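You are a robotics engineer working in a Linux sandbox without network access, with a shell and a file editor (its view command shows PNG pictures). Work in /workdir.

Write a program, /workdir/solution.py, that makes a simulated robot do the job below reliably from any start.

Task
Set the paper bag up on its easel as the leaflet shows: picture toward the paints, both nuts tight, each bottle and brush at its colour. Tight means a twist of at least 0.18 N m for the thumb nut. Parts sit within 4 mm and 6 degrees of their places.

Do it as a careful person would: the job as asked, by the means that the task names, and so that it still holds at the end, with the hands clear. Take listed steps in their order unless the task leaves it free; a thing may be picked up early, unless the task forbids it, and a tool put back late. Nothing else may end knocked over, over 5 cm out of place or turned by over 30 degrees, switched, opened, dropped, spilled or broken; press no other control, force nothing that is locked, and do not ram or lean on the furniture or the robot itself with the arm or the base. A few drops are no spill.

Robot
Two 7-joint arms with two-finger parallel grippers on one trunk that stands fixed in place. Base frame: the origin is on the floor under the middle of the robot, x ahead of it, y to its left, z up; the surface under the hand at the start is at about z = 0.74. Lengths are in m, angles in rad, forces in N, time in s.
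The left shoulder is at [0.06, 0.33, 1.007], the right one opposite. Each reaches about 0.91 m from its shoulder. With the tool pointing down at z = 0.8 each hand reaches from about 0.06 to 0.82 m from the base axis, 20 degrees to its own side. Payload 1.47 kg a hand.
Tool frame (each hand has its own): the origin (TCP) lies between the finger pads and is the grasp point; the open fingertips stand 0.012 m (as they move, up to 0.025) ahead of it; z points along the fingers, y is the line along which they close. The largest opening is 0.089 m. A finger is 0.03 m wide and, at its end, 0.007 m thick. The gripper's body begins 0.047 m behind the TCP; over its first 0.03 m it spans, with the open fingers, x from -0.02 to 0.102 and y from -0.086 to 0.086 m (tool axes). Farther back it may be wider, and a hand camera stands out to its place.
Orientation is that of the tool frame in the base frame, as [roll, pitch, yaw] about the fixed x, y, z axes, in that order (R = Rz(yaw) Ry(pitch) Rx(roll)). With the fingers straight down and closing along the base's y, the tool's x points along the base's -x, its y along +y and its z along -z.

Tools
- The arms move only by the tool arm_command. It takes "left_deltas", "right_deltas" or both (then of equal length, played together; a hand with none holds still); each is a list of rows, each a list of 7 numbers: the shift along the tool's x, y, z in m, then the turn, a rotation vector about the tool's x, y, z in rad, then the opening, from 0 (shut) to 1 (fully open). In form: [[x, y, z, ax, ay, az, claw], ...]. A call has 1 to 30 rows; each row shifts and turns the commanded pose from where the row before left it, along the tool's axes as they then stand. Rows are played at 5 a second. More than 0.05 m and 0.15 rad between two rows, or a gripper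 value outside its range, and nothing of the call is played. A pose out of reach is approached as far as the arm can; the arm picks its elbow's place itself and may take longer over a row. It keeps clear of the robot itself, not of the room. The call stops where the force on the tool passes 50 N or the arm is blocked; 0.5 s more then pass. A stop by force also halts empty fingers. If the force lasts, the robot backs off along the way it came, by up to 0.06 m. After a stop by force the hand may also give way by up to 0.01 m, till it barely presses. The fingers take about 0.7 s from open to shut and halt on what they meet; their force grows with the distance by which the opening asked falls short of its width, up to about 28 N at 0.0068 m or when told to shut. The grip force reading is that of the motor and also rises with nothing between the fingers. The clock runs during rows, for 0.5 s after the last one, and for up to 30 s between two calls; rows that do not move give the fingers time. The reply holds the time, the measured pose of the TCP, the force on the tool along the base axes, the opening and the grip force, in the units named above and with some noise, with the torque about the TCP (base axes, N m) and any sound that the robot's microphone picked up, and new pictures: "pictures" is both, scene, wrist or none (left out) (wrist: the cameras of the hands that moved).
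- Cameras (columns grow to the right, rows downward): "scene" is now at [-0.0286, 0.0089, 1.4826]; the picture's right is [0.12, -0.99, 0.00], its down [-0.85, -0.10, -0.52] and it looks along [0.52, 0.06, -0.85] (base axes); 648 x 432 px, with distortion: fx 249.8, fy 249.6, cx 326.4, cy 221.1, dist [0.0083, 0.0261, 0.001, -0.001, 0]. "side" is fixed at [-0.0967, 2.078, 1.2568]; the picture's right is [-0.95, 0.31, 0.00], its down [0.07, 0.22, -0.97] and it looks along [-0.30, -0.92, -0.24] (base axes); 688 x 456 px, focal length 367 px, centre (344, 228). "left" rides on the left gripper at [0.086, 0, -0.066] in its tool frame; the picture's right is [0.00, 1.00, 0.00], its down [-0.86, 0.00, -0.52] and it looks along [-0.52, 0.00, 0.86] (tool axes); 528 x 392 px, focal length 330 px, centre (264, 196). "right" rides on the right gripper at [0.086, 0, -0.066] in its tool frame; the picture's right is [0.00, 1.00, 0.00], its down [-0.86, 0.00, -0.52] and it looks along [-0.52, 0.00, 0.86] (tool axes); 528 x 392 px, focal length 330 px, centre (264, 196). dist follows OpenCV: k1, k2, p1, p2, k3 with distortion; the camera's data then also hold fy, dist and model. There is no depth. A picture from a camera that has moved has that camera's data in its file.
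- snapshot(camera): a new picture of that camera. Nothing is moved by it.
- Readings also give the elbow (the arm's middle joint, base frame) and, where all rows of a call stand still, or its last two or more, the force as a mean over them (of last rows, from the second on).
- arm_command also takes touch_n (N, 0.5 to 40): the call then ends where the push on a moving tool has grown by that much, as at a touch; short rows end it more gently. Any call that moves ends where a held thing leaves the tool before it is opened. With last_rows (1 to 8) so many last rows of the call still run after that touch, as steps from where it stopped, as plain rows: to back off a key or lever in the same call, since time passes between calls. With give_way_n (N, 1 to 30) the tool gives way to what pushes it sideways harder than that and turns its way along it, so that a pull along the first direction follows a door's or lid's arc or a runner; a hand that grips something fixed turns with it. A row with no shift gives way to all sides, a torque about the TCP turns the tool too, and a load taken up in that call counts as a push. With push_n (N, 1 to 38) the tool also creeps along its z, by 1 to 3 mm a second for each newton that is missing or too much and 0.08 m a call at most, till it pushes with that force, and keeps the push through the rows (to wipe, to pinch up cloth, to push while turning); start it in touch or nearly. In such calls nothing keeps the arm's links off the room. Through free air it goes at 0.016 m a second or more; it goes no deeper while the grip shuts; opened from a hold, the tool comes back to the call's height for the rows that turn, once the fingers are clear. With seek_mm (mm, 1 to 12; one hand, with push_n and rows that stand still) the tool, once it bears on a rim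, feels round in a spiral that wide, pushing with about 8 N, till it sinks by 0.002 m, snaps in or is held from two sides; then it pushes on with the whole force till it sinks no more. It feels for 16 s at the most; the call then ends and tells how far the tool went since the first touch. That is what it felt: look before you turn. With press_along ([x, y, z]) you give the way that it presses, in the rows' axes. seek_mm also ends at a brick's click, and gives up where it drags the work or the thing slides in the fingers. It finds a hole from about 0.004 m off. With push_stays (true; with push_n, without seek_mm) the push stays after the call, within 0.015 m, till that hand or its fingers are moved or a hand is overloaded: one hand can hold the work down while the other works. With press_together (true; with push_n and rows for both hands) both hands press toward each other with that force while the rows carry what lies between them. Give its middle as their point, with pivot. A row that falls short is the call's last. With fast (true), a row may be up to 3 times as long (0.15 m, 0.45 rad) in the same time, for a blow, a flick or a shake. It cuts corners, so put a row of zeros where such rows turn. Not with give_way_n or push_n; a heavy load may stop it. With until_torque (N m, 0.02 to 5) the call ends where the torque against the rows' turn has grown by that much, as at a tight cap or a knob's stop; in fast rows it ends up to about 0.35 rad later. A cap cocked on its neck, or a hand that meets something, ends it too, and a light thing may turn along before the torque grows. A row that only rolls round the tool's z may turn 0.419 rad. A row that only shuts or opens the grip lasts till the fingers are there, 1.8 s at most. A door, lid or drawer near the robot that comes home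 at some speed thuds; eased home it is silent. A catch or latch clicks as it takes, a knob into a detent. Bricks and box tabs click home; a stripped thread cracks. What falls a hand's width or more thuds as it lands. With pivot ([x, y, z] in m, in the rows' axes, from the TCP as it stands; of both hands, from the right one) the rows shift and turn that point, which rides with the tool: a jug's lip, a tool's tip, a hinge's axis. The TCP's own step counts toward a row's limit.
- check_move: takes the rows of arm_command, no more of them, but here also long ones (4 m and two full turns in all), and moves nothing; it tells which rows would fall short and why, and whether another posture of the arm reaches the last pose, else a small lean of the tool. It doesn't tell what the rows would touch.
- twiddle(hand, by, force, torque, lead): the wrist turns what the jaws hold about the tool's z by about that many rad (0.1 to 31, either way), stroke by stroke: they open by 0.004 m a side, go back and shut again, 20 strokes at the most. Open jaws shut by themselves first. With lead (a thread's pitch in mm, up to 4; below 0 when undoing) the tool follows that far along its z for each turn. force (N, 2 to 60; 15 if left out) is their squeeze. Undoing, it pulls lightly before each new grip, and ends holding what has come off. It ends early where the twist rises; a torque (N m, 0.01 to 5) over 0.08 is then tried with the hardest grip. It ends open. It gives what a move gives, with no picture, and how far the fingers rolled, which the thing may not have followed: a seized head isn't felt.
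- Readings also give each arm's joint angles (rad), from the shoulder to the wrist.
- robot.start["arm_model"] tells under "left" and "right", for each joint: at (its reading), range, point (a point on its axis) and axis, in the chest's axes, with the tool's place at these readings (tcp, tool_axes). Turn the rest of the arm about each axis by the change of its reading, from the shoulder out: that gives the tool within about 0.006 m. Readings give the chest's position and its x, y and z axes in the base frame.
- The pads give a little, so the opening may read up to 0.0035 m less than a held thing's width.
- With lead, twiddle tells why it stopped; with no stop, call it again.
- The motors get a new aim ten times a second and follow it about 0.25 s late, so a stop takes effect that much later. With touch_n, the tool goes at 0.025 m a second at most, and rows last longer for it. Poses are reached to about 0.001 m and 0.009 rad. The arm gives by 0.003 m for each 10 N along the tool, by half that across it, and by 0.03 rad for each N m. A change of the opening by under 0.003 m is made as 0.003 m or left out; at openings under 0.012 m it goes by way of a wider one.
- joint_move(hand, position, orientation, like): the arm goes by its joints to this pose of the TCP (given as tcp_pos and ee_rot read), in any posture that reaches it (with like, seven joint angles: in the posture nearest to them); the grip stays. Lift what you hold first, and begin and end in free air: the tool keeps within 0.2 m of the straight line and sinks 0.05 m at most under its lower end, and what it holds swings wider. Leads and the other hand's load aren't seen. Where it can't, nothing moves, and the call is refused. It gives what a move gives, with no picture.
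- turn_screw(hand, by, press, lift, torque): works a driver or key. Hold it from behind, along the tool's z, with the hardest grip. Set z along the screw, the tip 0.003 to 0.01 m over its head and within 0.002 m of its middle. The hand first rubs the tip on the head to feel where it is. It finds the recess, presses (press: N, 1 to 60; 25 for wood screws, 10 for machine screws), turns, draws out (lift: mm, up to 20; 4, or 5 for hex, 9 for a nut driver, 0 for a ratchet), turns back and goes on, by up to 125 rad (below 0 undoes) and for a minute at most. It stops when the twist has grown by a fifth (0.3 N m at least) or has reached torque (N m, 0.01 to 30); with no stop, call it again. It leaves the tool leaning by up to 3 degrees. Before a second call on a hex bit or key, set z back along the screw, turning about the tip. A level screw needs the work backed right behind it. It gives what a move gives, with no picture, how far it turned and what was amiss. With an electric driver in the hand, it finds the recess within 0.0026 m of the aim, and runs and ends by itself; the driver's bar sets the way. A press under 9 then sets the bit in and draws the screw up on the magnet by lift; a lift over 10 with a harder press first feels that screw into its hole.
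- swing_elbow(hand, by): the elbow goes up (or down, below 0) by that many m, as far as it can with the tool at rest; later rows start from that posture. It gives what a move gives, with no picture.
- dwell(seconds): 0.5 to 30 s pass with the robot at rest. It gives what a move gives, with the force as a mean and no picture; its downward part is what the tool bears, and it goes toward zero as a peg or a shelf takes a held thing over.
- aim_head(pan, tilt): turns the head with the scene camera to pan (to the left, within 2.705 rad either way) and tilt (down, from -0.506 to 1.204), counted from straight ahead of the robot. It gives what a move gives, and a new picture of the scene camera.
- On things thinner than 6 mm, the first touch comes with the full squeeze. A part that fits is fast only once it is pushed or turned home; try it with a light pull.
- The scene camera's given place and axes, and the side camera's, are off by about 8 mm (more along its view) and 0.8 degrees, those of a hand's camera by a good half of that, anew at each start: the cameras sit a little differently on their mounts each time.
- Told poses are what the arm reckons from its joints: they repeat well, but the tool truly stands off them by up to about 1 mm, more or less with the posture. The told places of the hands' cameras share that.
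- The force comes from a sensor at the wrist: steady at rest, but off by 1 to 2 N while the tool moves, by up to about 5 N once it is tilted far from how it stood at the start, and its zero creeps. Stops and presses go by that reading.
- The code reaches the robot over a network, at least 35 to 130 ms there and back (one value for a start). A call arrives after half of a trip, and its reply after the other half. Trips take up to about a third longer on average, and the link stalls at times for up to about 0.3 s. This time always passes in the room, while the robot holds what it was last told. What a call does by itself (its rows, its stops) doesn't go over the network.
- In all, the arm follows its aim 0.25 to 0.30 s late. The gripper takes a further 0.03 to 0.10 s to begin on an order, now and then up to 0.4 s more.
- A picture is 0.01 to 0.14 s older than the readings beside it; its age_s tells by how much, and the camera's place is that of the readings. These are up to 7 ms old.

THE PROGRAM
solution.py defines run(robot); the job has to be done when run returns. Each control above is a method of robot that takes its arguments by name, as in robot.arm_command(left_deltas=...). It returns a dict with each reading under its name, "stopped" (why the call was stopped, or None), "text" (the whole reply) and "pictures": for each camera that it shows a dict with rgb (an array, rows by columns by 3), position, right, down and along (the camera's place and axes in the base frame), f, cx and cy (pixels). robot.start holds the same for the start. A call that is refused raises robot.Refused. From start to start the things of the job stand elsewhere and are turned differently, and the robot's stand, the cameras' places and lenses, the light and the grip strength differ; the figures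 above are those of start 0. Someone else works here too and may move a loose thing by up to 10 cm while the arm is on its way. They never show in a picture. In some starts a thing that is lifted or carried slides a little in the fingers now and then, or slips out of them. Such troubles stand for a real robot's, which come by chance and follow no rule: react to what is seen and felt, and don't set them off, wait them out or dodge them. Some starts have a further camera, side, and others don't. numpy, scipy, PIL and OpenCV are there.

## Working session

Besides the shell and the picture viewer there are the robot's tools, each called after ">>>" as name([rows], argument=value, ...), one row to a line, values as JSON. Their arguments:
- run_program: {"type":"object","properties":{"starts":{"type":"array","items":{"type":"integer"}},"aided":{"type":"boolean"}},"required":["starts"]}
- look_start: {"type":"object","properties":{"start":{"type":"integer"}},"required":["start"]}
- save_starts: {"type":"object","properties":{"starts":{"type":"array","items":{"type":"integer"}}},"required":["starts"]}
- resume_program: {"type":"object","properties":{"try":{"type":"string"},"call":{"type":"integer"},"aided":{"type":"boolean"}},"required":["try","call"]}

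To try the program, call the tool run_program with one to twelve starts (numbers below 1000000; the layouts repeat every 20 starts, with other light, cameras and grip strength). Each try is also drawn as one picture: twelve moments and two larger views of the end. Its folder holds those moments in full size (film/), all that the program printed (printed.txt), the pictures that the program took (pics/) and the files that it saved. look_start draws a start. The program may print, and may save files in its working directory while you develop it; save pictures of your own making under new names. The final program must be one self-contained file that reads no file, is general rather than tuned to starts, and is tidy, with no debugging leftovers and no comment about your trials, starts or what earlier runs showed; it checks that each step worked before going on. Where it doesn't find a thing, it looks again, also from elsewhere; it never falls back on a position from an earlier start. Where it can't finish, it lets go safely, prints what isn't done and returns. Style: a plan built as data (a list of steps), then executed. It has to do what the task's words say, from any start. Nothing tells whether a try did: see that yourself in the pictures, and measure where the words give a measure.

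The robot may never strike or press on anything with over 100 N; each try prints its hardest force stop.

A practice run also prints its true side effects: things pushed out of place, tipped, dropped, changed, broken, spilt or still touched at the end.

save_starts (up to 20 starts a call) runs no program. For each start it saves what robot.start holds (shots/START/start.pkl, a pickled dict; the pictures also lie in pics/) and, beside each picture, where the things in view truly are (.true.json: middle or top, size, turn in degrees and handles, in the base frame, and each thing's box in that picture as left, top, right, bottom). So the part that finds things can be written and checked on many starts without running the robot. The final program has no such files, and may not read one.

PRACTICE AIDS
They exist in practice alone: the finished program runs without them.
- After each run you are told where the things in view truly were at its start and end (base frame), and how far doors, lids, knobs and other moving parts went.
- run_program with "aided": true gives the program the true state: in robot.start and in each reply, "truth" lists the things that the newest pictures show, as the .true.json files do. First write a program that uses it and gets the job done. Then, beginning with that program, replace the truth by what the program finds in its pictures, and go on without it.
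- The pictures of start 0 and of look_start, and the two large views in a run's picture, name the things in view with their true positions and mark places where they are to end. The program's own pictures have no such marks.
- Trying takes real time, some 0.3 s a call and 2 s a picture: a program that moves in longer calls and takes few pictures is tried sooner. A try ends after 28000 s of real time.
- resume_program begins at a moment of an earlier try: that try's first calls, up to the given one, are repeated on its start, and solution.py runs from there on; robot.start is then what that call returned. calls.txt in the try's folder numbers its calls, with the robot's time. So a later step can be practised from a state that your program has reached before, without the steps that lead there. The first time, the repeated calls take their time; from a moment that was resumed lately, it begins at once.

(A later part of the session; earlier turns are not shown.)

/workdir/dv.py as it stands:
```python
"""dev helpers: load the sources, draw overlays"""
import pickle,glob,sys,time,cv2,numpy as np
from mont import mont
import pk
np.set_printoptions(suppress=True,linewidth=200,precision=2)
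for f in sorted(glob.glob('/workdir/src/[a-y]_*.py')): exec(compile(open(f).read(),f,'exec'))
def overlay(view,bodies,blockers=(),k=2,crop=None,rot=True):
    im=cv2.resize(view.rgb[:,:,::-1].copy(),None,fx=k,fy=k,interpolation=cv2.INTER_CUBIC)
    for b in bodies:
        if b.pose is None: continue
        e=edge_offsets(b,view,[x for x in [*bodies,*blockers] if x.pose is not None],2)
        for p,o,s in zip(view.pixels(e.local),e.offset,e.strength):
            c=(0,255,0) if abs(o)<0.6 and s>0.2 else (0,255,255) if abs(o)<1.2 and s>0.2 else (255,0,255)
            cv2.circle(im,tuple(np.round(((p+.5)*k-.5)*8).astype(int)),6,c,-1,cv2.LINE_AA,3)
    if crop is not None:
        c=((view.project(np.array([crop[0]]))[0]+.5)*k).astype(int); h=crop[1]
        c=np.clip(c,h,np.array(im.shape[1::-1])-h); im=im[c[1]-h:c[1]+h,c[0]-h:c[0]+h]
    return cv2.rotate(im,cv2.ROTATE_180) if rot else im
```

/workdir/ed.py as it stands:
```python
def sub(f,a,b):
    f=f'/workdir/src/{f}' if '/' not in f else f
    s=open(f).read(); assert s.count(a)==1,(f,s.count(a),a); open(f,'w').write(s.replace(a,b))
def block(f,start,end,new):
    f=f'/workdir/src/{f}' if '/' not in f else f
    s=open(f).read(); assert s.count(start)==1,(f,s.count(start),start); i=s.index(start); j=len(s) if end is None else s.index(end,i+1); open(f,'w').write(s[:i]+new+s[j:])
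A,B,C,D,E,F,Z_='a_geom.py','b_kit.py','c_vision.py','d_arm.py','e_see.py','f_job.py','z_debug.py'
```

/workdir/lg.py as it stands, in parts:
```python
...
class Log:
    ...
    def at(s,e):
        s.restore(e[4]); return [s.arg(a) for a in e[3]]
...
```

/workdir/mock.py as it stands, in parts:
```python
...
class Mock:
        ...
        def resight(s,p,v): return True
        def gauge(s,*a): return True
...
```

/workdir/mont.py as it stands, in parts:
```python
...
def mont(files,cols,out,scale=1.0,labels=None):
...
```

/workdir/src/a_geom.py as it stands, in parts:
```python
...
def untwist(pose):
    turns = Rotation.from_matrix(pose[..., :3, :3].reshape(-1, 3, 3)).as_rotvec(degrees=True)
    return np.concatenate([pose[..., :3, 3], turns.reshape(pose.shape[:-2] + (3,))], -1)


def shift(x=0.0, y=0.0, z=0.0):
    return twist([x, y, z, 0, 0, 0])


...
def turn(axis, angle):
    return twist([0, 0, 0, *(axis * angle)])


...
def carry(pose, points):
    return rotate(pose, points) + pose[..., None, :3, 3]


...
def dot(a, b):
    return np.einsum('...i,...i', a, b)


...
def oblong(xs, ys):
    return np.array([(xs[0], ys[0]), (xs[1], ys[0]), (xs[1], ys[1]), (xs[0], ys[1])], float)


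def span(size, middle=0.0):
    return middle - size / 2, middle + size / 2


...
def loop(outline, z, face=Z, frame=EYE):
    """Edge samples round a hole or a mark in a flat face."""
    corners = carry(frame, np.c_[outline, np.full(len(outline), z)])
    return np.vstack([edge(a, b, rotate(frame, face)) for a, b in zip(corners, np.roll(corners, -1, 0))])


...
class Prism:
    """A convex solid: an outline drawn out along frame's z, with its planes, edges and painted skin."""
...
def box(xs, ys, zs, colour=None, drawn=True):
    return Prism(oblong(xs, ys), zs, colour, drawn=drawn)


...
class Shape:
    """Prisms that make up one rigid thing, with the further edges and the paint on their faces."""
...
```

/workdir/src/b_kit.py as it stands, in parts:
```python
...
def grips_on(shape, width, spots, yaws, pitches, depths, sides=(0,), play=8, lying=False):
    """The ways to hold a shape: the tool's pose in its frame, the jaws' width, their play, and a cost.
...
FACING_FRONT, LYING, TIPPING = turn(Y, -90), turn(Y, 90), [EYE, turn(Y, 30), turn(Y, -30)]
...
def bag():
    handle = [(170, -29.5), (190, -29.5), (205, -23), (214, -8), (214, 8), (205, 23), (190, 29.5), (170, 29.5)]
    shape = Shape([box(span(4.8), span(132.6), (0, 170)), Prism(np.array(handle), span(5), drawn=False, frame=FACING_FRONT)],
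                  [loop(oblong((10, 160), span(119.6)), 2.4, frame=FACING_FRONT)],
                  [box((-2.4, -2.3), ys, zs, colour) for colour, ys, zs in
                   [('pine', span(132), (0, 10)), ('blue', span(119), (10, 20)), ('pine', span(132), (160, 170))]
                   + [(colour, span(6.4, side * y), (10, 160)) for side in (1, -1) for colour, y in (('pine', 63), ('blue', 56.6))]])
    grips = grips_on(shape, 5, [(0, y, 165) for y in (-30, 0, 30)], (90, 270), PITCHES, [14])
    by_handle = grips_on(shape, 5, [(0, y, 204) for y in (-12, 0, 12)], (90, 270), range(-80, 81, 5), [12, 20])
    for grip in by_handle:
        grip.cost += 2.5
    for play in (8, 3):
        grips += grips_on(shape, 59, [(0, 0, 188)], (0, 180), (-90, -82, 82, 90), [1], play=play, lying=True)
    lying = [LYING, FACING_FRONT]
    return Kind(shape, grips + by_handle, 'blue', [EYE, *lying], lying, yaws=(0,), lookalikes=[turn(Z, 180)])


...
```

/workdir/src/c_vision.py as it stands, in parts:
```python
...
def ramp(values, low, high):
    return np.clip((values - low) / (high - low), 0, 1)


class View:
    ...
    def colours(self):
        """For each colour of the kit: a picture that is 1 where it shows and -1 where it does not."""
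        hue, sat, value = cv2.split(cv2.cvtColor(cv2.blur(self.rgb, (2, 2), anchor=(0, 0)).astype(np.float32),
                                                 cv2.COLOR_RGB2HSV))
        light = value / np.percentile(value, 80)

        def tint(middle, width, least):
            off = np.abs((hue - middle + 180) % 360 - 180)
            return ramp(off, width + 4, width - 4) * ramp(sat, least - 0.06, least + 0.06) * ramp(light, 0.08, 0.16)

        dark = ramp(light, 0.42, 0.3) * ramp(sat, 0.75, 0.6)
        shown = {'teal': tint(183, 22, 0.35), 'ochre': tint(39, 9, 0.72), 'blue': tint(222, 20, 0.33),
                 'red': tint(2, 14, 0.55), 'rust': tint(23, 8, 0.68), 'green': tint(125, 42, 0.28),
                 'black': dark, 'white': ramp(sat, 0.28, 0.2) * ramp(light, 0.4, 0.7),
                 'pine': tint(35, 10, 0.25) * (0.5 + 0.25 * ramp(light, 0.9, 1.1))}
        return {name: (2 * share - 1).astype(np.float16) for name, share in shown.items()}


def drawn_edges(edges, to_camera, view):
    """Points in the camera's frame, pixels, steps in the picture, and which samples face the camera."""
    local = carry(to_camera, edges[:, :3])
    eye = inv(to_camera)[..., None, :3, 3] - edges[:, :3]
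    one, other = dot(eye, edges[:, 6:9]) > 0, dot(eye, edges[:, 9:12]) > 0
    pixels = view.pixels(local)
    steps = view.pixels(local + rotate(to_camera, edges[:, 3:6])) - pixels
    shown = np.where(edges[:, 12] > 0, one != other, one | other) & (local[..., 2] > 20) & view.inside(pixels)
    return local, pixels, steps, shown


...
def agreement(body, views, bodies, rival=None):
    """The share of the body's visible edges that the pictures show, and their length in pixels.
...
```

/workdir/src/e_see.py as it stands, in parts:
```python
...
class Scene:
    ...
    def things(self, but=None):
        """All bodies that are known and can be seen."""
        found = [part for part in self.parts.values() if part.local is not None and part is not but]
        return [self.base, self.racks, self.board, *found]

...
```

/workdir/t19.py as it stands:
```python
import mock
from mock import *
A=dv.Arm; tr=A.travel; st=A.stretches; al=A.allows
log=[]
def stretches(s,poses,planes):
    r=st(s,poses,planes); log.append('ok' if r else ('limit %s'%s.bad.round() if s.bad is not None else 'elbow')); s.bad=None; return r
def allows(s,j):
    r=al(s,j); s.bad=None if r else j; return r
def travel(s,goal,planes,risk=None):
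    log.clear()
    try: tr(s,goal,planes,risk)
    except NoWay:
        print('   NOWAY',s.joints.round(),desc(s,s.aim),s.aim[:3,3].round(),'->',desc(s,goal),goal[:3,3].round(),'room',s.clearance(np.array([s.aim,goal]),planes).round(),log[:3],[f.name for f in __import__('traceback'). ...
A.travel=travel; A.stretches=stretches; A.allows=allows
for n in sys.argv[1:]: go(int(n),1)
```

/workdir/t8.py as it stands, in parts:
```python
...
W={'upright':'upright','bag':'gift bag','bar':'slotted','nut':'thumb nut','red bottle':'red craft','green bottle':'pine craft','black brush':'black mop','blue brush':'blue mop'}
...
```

View /workdir/v/a.png

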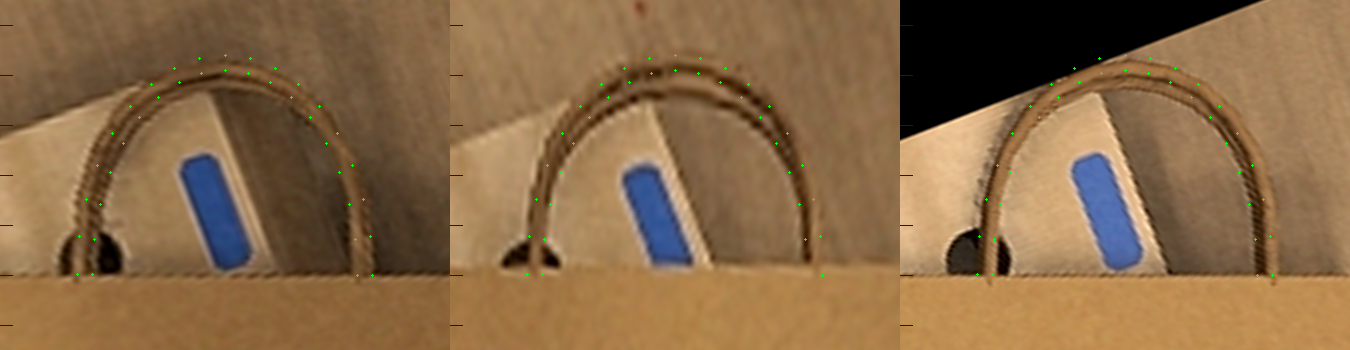

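```bash
cd /workdir && cat > /tmp/e13.py <<'E'
from ed import *
block(B,"    shape = Shape([box(span(4.8), span(132.6), (0, 170))","    grips = grips_on(shape, 5, [(0, y, 165)",'''    arc = np.linspace(0, np.pi, 13)
    cords = [loop(np.c_[170 + (42.5 - inset) * np.sin(arc) ** 0.85, (29.3 - inset) * np.cos(arc)], 1.8 * side, side * Z, FACING_FRONT)
             for inset, side in product((0, 2.6), (1, -1))]
    front = [('pine', span(132), (0, 10)), ('blue', span(119), (10, 20)), ('pine', span(132), (160, 170))]
    front += [(colour, span(6.4, side * y), (10, 160)) for side in (1, -1) for colour, y in (('pine', 63), ('blue', 56.6))]
    shape = Shape([box(span(4.8), span(132.6), (0, 170)), Prism(np.array(handle), span(5), drawn=False, frame=FACING_FRONT)],
                  [loop(oblong((10, 160), span(119.6)), 2.4, frame=FACING_FRONT), *cords],
                  [box((-2.4, -2.3), ys, zs, colour) for colour, ys, zs in front] + [box((2.3, 2.4), span(132), (0, 170), 'pine')])
''')
sub(B,"yaws=(0,), lookalikes=[turn(Z, 180)])","yaws=(0,),\n                lookalikes=[turn(Z, 180), *(shift(z=170) @ turn(axis, 180) for axis in (X, Y))])")
E
PYTHONPATH=. python /tmp/e13.py; (python t31.py 015_start{100,101,103}:bag 016_start{125,131}:bag > v/o1.txt 2>&1 & python t27.py 1 016_start124:42,44 > v/o2.txt 2>&1; wait); cat v/o1.txt | sed -E 's/ +try.*share/  share/' | paste - - - | cut -c1-200; cat v/o2.txt
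```

```text
  share 0.84 2255 colour 0.07 11033 -> 787	  share 0.80 1560 colour -0.87 33341 -> -691	015_start100:bag True  axis [ 0.01 -0.    1.  ]
  share 0.70 2371 colour 0.04 10911 -> 492	  share 0.68 1658 colour -0.89 34674 -> -921	015_start101:bag True  axis [ 0.01 -0.01  1.  ]
  share 0.74 2139 colour 0.06 9523 -> 531	  share 0.70 1574 colour -0.88 31379 -> -793	015_start103:bag True  axis [ 0.01 -0.    1.  ]
  share 0.78 2161 colour 0.01 9772 -> 613	  share 0.74 1537 colour -0.80 32139 -> -656	016_start125:bag True  axis [ 0.02 -0.    1.  ]
  share 0.78 2113 colour -0.03 9522 -> 580	  share 0.75 1508 colour -0.76 30649 -> -560	016_start131:bag True  axis [0.02 0.   1.  ]
       try [108.5 312.2  79. ] tilt 1/90 share 0.20 335 colour -0.64 2712 -> -171
       try [108.5 313.1  79. ] tilt 0/90 share 0.19 234 colour -0.01 4337 -> -74
       try [ 73.   31.9 104.9] tilt 1/90 share 0.25 399 colour -0.78 2029 -> -163
       try [ 73.4  33.5 105. ] tilt 0/90 share 0.25 237 colour -0.17 9277 -> -124
       try [-32.8 -78.2 174.9] tilt 83/90 share 0.48 186 colour 0.10 72189 -> 273
       try [-32.1 -79.5 180. ] tilt 84/90 share 0.41 150 colour 0.13 71487 -> 355
       try [ 86.7 -68.2 161.7] tilt 97/90 share 0.30 588 colour 0.09 109441 -> 264
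       try [302.   13.2 -25.6] tilt 85/90 share 0.54 1760 colour -0.84 5963 -> -124
       try [303.   14.  -27.1] tilt 86/90 share 0.55 1785 colour -0.84 5957 -> -113
       try [319.5 -22.3 -32.7] tilt 96/90 share 0.59 1549 colour -0.90 7715 -> -141
       try [196.8  75.3  42.9] tilt 23/90 share 0.54 1881 colour -0.91 2925 -> -28
       try [198.8  76.9  43.5] tilt 21/90 share 0.56 1890 colour -0.91 2996 -> 1
       try [221.5  71.9 123.5] tilt 158/90 share 0.65 1661 colour -0.76 1956 -> 182
       try [224.   82.5 116.6] tilt 156/90 share 0.71 1540 colour -0.77 3859 -> 204
016_start124 [41, 42] bag NOT FOUND (visible) 13s
       try [108.8 313.5  79. ] tilt 0/90 share 0.10 66 colour -0.70 676 -> -45
       try [108.8 313.5  79. ] tilt 0/90 share 0.23 28 colour 0.16 1518 -> 2
       try [ 73.4  32.3 105. ] tilt 0/90 share 0.33 428 colour -0.54 4986 -> -180
       try [ 73.3  30.3 105. ] tilt 1/90 share 0.38 430 colour -0.43 23410 -> -452
       try [-123.7  -52.7  196.9] tilt 16/90 share 0.41 661 colour 0.18 115030 -> 761
       try [-123.7  -52.7  196.9] tilt 16/90 share 0.41 661 colour 0.18 115030 -> 761
       try [-130.2  -40.9  202.4] tilt 160/90 share 0.43 955 colour -0.43 124014 -> -2227
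       try [-0.6 -0.3  0.4] tilt 90/90 share 0.78 1549 colour 0.01 37290 -> 434
       try [-0.6 -0.3  0.4] tilt 90/90 share 0.78 1549 colour 0.01 37290 -> 434
       try [-0.7 -0.3  0.4] tilt 90/90 share 0.54 2396 colour -0.37 13367 -> -97
       try [15.  40.7  0.6] tilt 90/90 share 0.69 1530 colour 0.02 42549 -> 327
       try [15.  40.7  0.6] tilt 90/90 share 0.48 2380 colour -0.39 13390 -> -246
016_start124 [43, 44] bag [-0.6 -0.3  0.8] tilt 90/90 12s
```

```bash
cd /workdir && cat > /tmp/e14.py <<'E'
from ed import *
sub(B,"(0, 170), 'pine')])","(0, 170), 'kraft')])")
sub(C,"'pine': tint(35, 10, 0.25) * (0.5 + 0.25 * ramp(light, 0.9, 1.1))}","'kraft': 0.5 * woody, 'pine': woody * (0.5 + 0.25 * ramp(light, 0.9, 1.1))}")
sub(C,"        dark = ramp(light, 0.42, 0.3) * ramp(sat, 0.75, 0.6)\n","        dark, woody = ramp(light, 0.42, 0.3) * ramp(sat, 0.75, 0.6), tint(35, 10, 0.25)\n")
E
PYTHONPATH=. python /tmp/e14.py; cat > t40.py <<'E'
"""replay gauge calls of one kind of part: word run..."""
from t8 import *
word=sys.argv[1]
for run in sys.argv[2:]:
    L=Log(run); out=[]
    for e in L.vis:
        if e[2]=='gauge' and word in e[3][0][1]:
            a=L.at(e); p,views=a[:2]; j=L.job; r=j.gauge(*a); s,l=agreement(p,views,j.things())
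            key=[w for k,w in W.items() if p.name.endswith(k)][0]; c=[t for v in views for t in v.truth or [] if key in t['name']]
            er=min((p.middle-np.array(t['centre'])*1000 for t in c),key=norm) if c else np.zeros(3)*np.nan
            out.append(f"{'' if r else 'FAIL '}{'H' if isinstance(p.parent,Arm) else 'S' if p.parent else 'P'}{views[0].n} {s:.2f} [{er[0]:.1f} {er[1]:.1f} {er[2]:.1f}]"); L.cache.clear()
    print(run,' | '.join(out),flush=True)
E
R="015_start100 015_start101 015_start103 015_start107 015_start112 015_start116 015_start117 015_start118 016_start126"; python t40.py bag $R > v/o1.txt 2>&1 & python t40.py nut $R > v/o2.txt 2>&1; wait; cat v/o1.txt v/o2.txt
```

```text
015_start100 P32 0.73 [-0.0 -0.1 0.2] | H34 0.94 [0.2 0.2 1.1] | H36 0.94 [0.0 -0.3 0.8] | S38 0.86 [0.5 -0.4 0.1] | S92 0.84 [0.3 -0.1 0.1]
015_start101 P32 0.64 [-0.3 0.0 0.1] | H34 0.93 [0.4 0.2 0.4] | H36 0.94 [-0.3 0.2 -0.5] | S38 0.79 [0.0 0.2 0.2] | S101 0.74 [-0.2 -0.1 0.3]
015_start103 
015_start107 P32 0.73 [-0.7 -18.9 0.3] | H34 0.89 [1.5 -0.3 0.4] | H36 0.94 [-0.4 0.0 1.1] | S38 0.74 [0.8 0.4 0.1] | S104 0.81 [0.6 0.5 0.5]
015_start112 P32 0.77 [4.7 1.3 0.6] | H34 0.91 [0.5 0.0 0.5] | H36 0.93 [0.2 0.3 0.9] | S38 0.84 [-0.6 -0.2 -0.3] | S107 0.80 [-1.5 -0.5 -0.3]
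015_start116 P32 0.86 [-0.2 0.6 -0.1] | H34 0.66 [-0.3 0.8 7.1] | H36 0.93 [0.7 -0.2 0.5] | H38 0.94 [0.6 -0.0 0.2] | S40 0.87 [-0.2 1.0 0.0] | S105 0.86 [0.4 0.9 0.3]
015_start117 P32 0.97 [-0.6 0.3 0.1] | H34 0.95 [0.5 0.2 1.2] | H36 0.95 [0.5 0.4 0.7] | H38 0.83 [0.7 0.2 0.2] | S40 0.69 [0.6 -0.2 -0.2] | S42 0.84 [-0.4 -0.0 0.2] | S94 0.82 [0.1 0.2 0.1]
015_start118 P32 0.86 [-0.4 0.1 -0.4] | H34 0.85 [0.4 0.8 1.0] | H36 0.92 [-0.5 0.8 0.4] | S38 0.86 [-0.1 0.5 0.2] | S112 0.89 [-0.7 0.8 0.5]
016_start126 P38 0.96 [0.2 0.8 0.1] | H40 0.92 [0.6 0.1 0.7] | H42 0.93 [0.3 0.4 0.4] | S44 0.84 [-0.3 0.7 0.1] | S124 0.89 [-0.2 -0.2 0.4]
015_start100 P48 0.86 [0.3 -0.0 0.0] | H50 0.85 [-0.0 -0.5 0.2] | H52 0.80 [0.3 0.3 0.6] | S54 0.84 [-0.2 -0.2 0.3] | S56 0.78 [-0.3 -0.4 0.2] | S57 0.88 [-0.1 -0.2 1.2] | FAIL S58 0.44 [0.2 -1.0 5.3] | S59 0.88 [0.1 0.3 0.4] | S92 0.86 [1.1 -0.1 0.1]
015_start101 P48 0.74 [-0.2 0.3 0.0] | H50 0.67 [-0.7 0.3 0.7] | H52 0.60 [-0.1 -0.3 0.3] | S54 0.71 [-0.3 0.1 0.4] | S56 0.77 [-0.5 0.1 0.0] | S57 0.76 [-0.6 0.0 0.5] | S58 0.90 [-0.0 -0.1 -0.1] | P59 0.81 [0.0 0.2 0.0] | H61 0.71 [0.2 -0.7 -0.2] | H63 0.73 [0.1 -0.4 0.4] | S65 0.68 [-0.4 -0.2 -0.0] | S67 0.73 [-0.1 -0.1 -0.1] | S68 0.65 [-0.4 0.3 1.9] | S101 0.80 [-0.5 0.1 -0.1] | S101 0.73 [-0.3 0.1 -0.3]
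015_start103 
015_start107 P48 0.91 [0.5 0.1 0.1] | P51 0.86 [0.5 0.2 0.1] | H53 0.86 [-0.3 -0.3 0.7] | H55 0.87 [-0.5 0.0 0.5] | S57 0.82 [-0.0 -0.1 0.4] | S59 0.94 [-0.1 -0.4 0.4] | S60 0.92 [-0.2 -0.7 1.3] | S104 0.76 [-2.6 -0.8 2.1]
015_start112 P50 0.86 [-0.4 0.4 -0.0] | P53 0.87 [-0.4 0.3 -0.0] | H55 0.69 [-0.3 -0.1 0.2] | H57 0.68 [-0.3 -0.0 0.3] | S59 0.81 [-0.5 0.0 0.1] | S61 0.92 [-0.3 0.1 0.3] | P62 0.92 [-0.7 -0.5 -0.0] | H64 0.91 [-0.6 -0.4 -0.6] | H66 0.94 [-0.4 0.1 0.2] | H68 0.94 [-0.6 -0.8 -0.6] | S70 0.87 [-0.9 0.0 0.0] | S72 0.84 [-0.8 -0.2 0.0] | FAIL S73 0.33 [-0.5 -0.4 5.8] | S74 0.82 [-1.4 -0.2 0.5] | S107 0.75 [-1.8 -0.2 -0.2] | FAIL S107 0.69 [-1.3 -0.1 -0.2]
015_start116 P50 0.88 [0.1 0.8 -0.1] | H52 0.75 [0.3 -0.1 1.0] | H54 0.75 [0.0 -0.3 0.4] | S56 0.81 [0.0 -0.1 0.4] | S58 0.80 [-0.1 -0.1 0.3] | S59 0.83 [-0.1 -0.0 0.5] | P60 0.82 [0.3 0.7 -0.7] | H62 0.64 [-0.6 0.9 0.2] | H64 0.55 [-0.9 1.1 0.7] | S66 0.83 [0.0 -0.0 0.1] | S68 0.84 [0.4 0.4 0.5] | FAIL S69 0.28 [-2.6 1.0 5.1] | S70 0.89 [0.5 0.4 -0.0] | S71 0.82 [0.8 0.6 -0.4] | S105 0.87 [1.1 1.0 0.0] | S105 0.86 [0.3 1.0 -0.1]
015_start117 P52 0.80 [-0.3 -0.1 0.1] | H54 0.77 [0.1 1.0 0.0] | H56 0.75 [-0.3 0.7 -0.1] | S58 0.81 [-0.1 -0.3 0.2] | S60 0.82 [-0.6 -0.3 0.5] | S61 0.88 [-0.4 0.1 1.1] | S94 0.76 [0.9 0.4 -0.5]
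015_start118 P48 0.88 [0.1 0.2 0.0] | H50 0.87 [-0.3 0.3 0.0] | H52 0.85 [-0.7 0.2 0.1] | S54 0.84 [-0.4 -0.1 0.5] | S56 0.83 [-0.6 -0.3 0.6] | FAIL S57 0.43 [-0.5 0.4 3.2] | P58 0.97 [0.6 0.4 -0.0] | H60 0.95 [-0.5 0.4 0.5] | H62 0.93 [0.3 0.1 0.7] | S64 0.61 [0.5 -146.8 -20.3] | FAIL S66 0.36 [-0.1 -145.2 4.4] | S112 0.84 [-1.4 1.0 0.8]
016_start126 P54 0.91 [0.4 -0.1 0.0] | P57 0.73 [0.5 0.4 -1.1] | H59 0.69 [0.1 -0.8 -3.5] | H61 0.71 [-0.2 0.1 -3.7] | H63 0.70 [0.1 0.3 -4.2] | S65 0.77 [0.1 -0.8 -4.1] | FAIL S67 0.46 [0.3 -0.6 -0.0] | S68 0.67 [0.3 1.1 -1.0] | S69 0.80 [-0.9 0.2 -3.0] | S71 0.71 [-0.2 -0.1 -3.5] | S72 0.65 [0.3 1.3 -0.8] | S73 0.76 [-1.3 0.1 -2.7] | S75 0.80 [-0.2 0.2 -3.3] | S76 0.67 [0.4 1.4 -0.9] | P77 0.88 [0.4 -0.3 0.0] | H79 0.92 [0.1 0.0 0.7] | H81 0.90 [0.7 0.3 0.2] | H83 0.91 [0.7 -0.1 -0.1] | S85 0.85 [-0.1 -0.6 0.0] | S87 0.93 [-0.3 -0.7 0.2] | S88 0.92 [0.3 -0.0 0.1] | S124 0.74 [-2.5 -0.6 -2.6] | S124 0.88 [0.5 0.4 0.0]
```

```bash
cd /workdir && for r in 015_start107 015_start112; do grep -E "resight|search" $(find runs/$r -name dbg.txt) | grep bag | cut -c1-200; done; cat > t41.py <<'E'
from t8 import *
ims=[]
for run in sys.argv[1:]:
    L=Log(run)
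    for e in L.vis:
        if e[2]=='resight' and e[3][0][1]=='bag':
            for k in range(3):
                p,v=L.at(e); j=L.job; b=p.pose; r=j.resight(p,v); print(run,r,untwist(inv(b)@p.pose),agreement(p,[v],j.things()))
                if k==0: ims.append(overlay(v,[p],j.things(p),k=2,crop=(carry(p.pose,(0,0,150))[0],330)))
            break
mont(ims,3,'v/a.png',labels=['']*len(ims))
E
python t41.py 015_start107 015_start112
```

```text
[  78.5 #54]   search -> bag  [ 70.5 279.1   4.   -0.1   0.8  -0. ] err [ 0.1 -0.3  0. ] true tilt 1 yaw -90.0 cpu 0.3
[ 208.4 #122]    resight -> True bag [32] [ 69.9 279.7   4.   -0.2   1.   -0.2] err [ 0.4 -0.1  0. ] true tilt 1 yaw -90.0 cpu 0.6
[  69.9 #57]   search -> bag  [ 72.6 280.6   4.2  -0.    0.8   0. ] err [0.2 1.  0.1] true tilt 1 yaw -90.0 cpu 0.3
[ 196.9 #130]    resight -> True bag [32] [ 72.3 280.3   4.3   0.    0.    0.2] err [-0.4  0.8  0.2] true tilt 1 yaw -90.0 cpu 0.6
015_start107 True [  0.75 -16.84  -0.55   0.12  -0.78   0.91] (np.float64(0.3404884869513258), np.float64(111.28442893031848))
015_start107 True [ -0.34 -18.76  -1.2    1.89  -0.11   0.81] (np.float64(0.7255245856760628), np.float64(506.07839969928045))
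015_start107 True [ -0.55 -12.61  -0.83   0.74  -0.06   0.88] (np.float64(0.733778953507562), np.float64(425.76600796924015))
015_start112 True [ 0.88 -0.12  0.03  0.05 -0.78  0.16] (np.float64(0.5076547680599166), np.float64(882.5936853387149))
015_start112 True [ 5.99  0.03  0.44  0.05 -0.78 -0.2 ] (np.float64(0.7522603841518171), np.float64(758.1426831693921))
015_start112 True [ 0.89 -0.12  0.03  0.05 -0.78  0.16] (np.float64(0.5042507978300427), np.float64(882.5966789234607))
```

View /workdir/v/a.png

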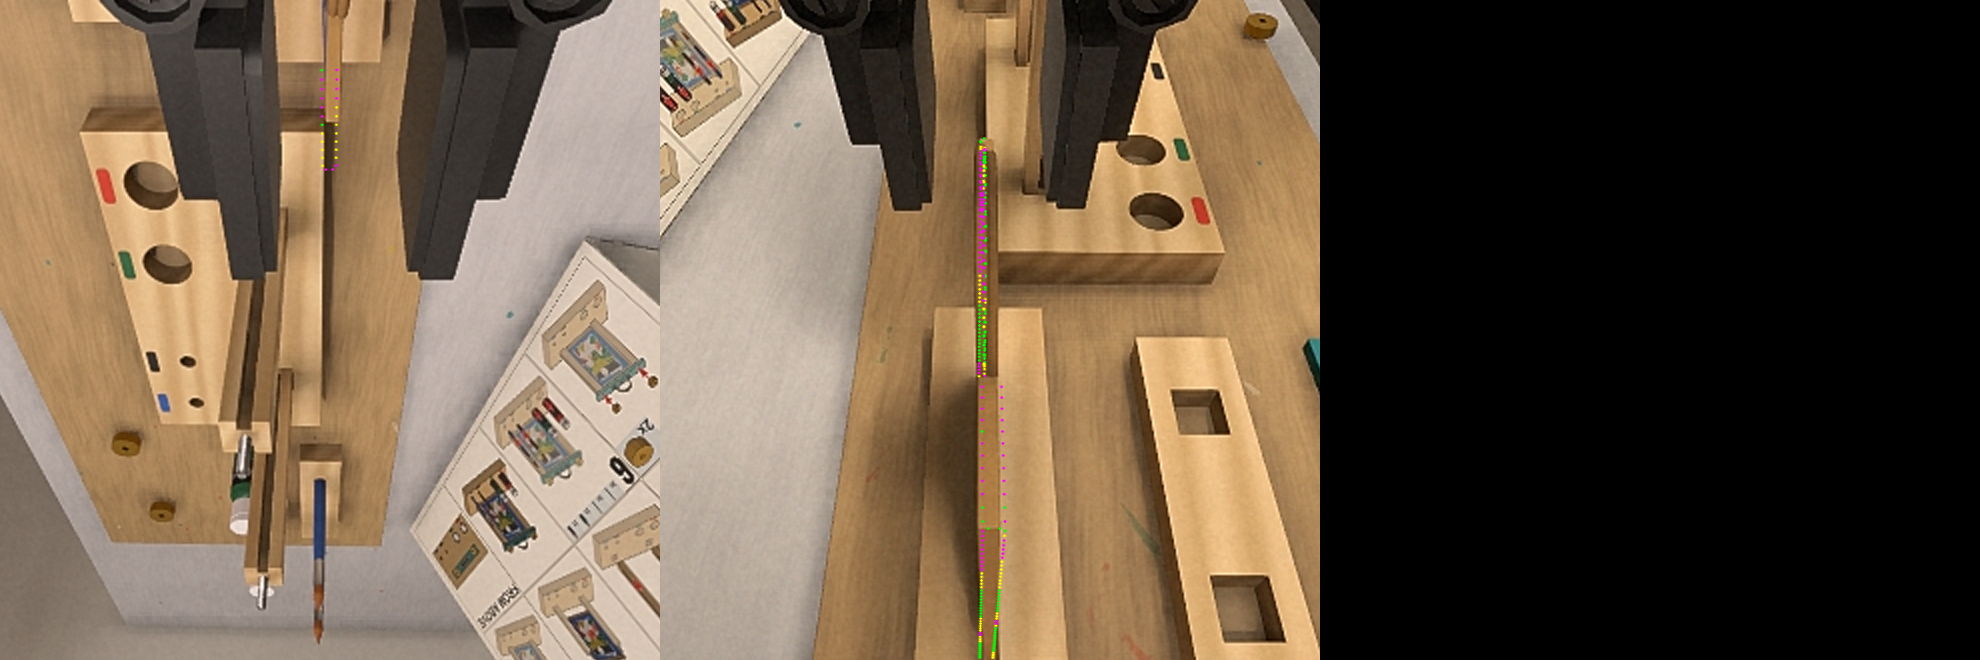

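```bash
cd /workdir && cat > /tmp/e15.py <<'E'
from ed import *
sub(C,"    one, other = dot(eye, edges[:, 6:9]) > 0, dot(eye, edges[:, 9:12]) > 0\n",
"""    grazing = 0.2 * norm(eye, axis=-1) * (edges[:, 6:9] == edges[:, 9:12]).all(1)
    one, other = dot(eye, edges[:, 6:9]) > grazing, dot(eye, edges[:, 9:12]) > grazing
""")
E
PYTHONPATH=. python /tmp/e15.py; cat > t42.py <<'E'
"""replay resight calls, reporting failures and errors"""
from t8 import *
for run in sys.argv[1:]:
    L=Log(run); out=[]; lo=1
    for e in L.vis:
        if e[2]=='resight':
          for k in range(2):
            p,v=L.at(e); j=L.job; r=j.resight(p,v)
            key=[w for k,w in W.items() if p.name.endswith(k)][0]; c=[t for t in v.truth or [] if key in t['name']]
            er=min((p.middle-np.array(t['centre'])*1000 for t in c),key=norm) if c else np.zeros(3)
            if not r or norm(er)>1.8: out.append(f"{'' if r else 'FAIL '}{p.name} {v.n} {er.round(1)}")
          L.cache.clear()
    print(run,' | '.join(out),flush=True)
E
python t42.py 015_start{100,101,107,112} 012_start{0,3} > v/o1.txt 2>&1 & python t42.py 015_start{116,117,118} 016_start126 012_start{7,18} 013_start12 > v/o2.txt 2>&1; wait; cat v/o1.txt v/o2.txt | cut -c1-400
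```

```text
015_start100 
015_start101 
015_start107 
015_start112 
012_start0 
012_start3 
015_start116 
015_start117 
015_start118 
016_start126 
012_start7 
012_start18 
Traceback (most recent call last):
  File "/workdir/t42.py", line 4, in <module>
    L=Log(run); out=[]; lo=1
  File "/workdir/lg.py", line 5, in __init__
    d=pickle.load(open(glob.glob(f'/workdir/runs/{run}/**/log.pkl',recursive=True)[0],'rb')); s.start=d['start']; s.ev=d['events']
                       ~~~~~~~~~~~~~~~~~~~~~~~~~~~~~~~~~~~~~~~~~~~~~~~~~~~~~~~~~~~^^^
IndexError: list index out of range
```

```bash
cd /workdir && (for r in 015_start103 015_start116 016_start125 015_start118 016_start131 015_start107; do python t8.py $r; done > v/o1.txt 2>&1 &  timeout 570 python t19.py 1 2 4 5 6 7 9 11 12 13 14 15 18 19 > v/m1.txt 2>&1; wait); cat v/o1.txt; grep -E "^start|NOWAY|Trying|done|SPARE|LIMIT|STRAIGHT" v/m1.txt | cut -c1-220
```

```text
Still running in the background as job /tmp/bash_jobs.1000/8686940260bf (pid 27033).
```

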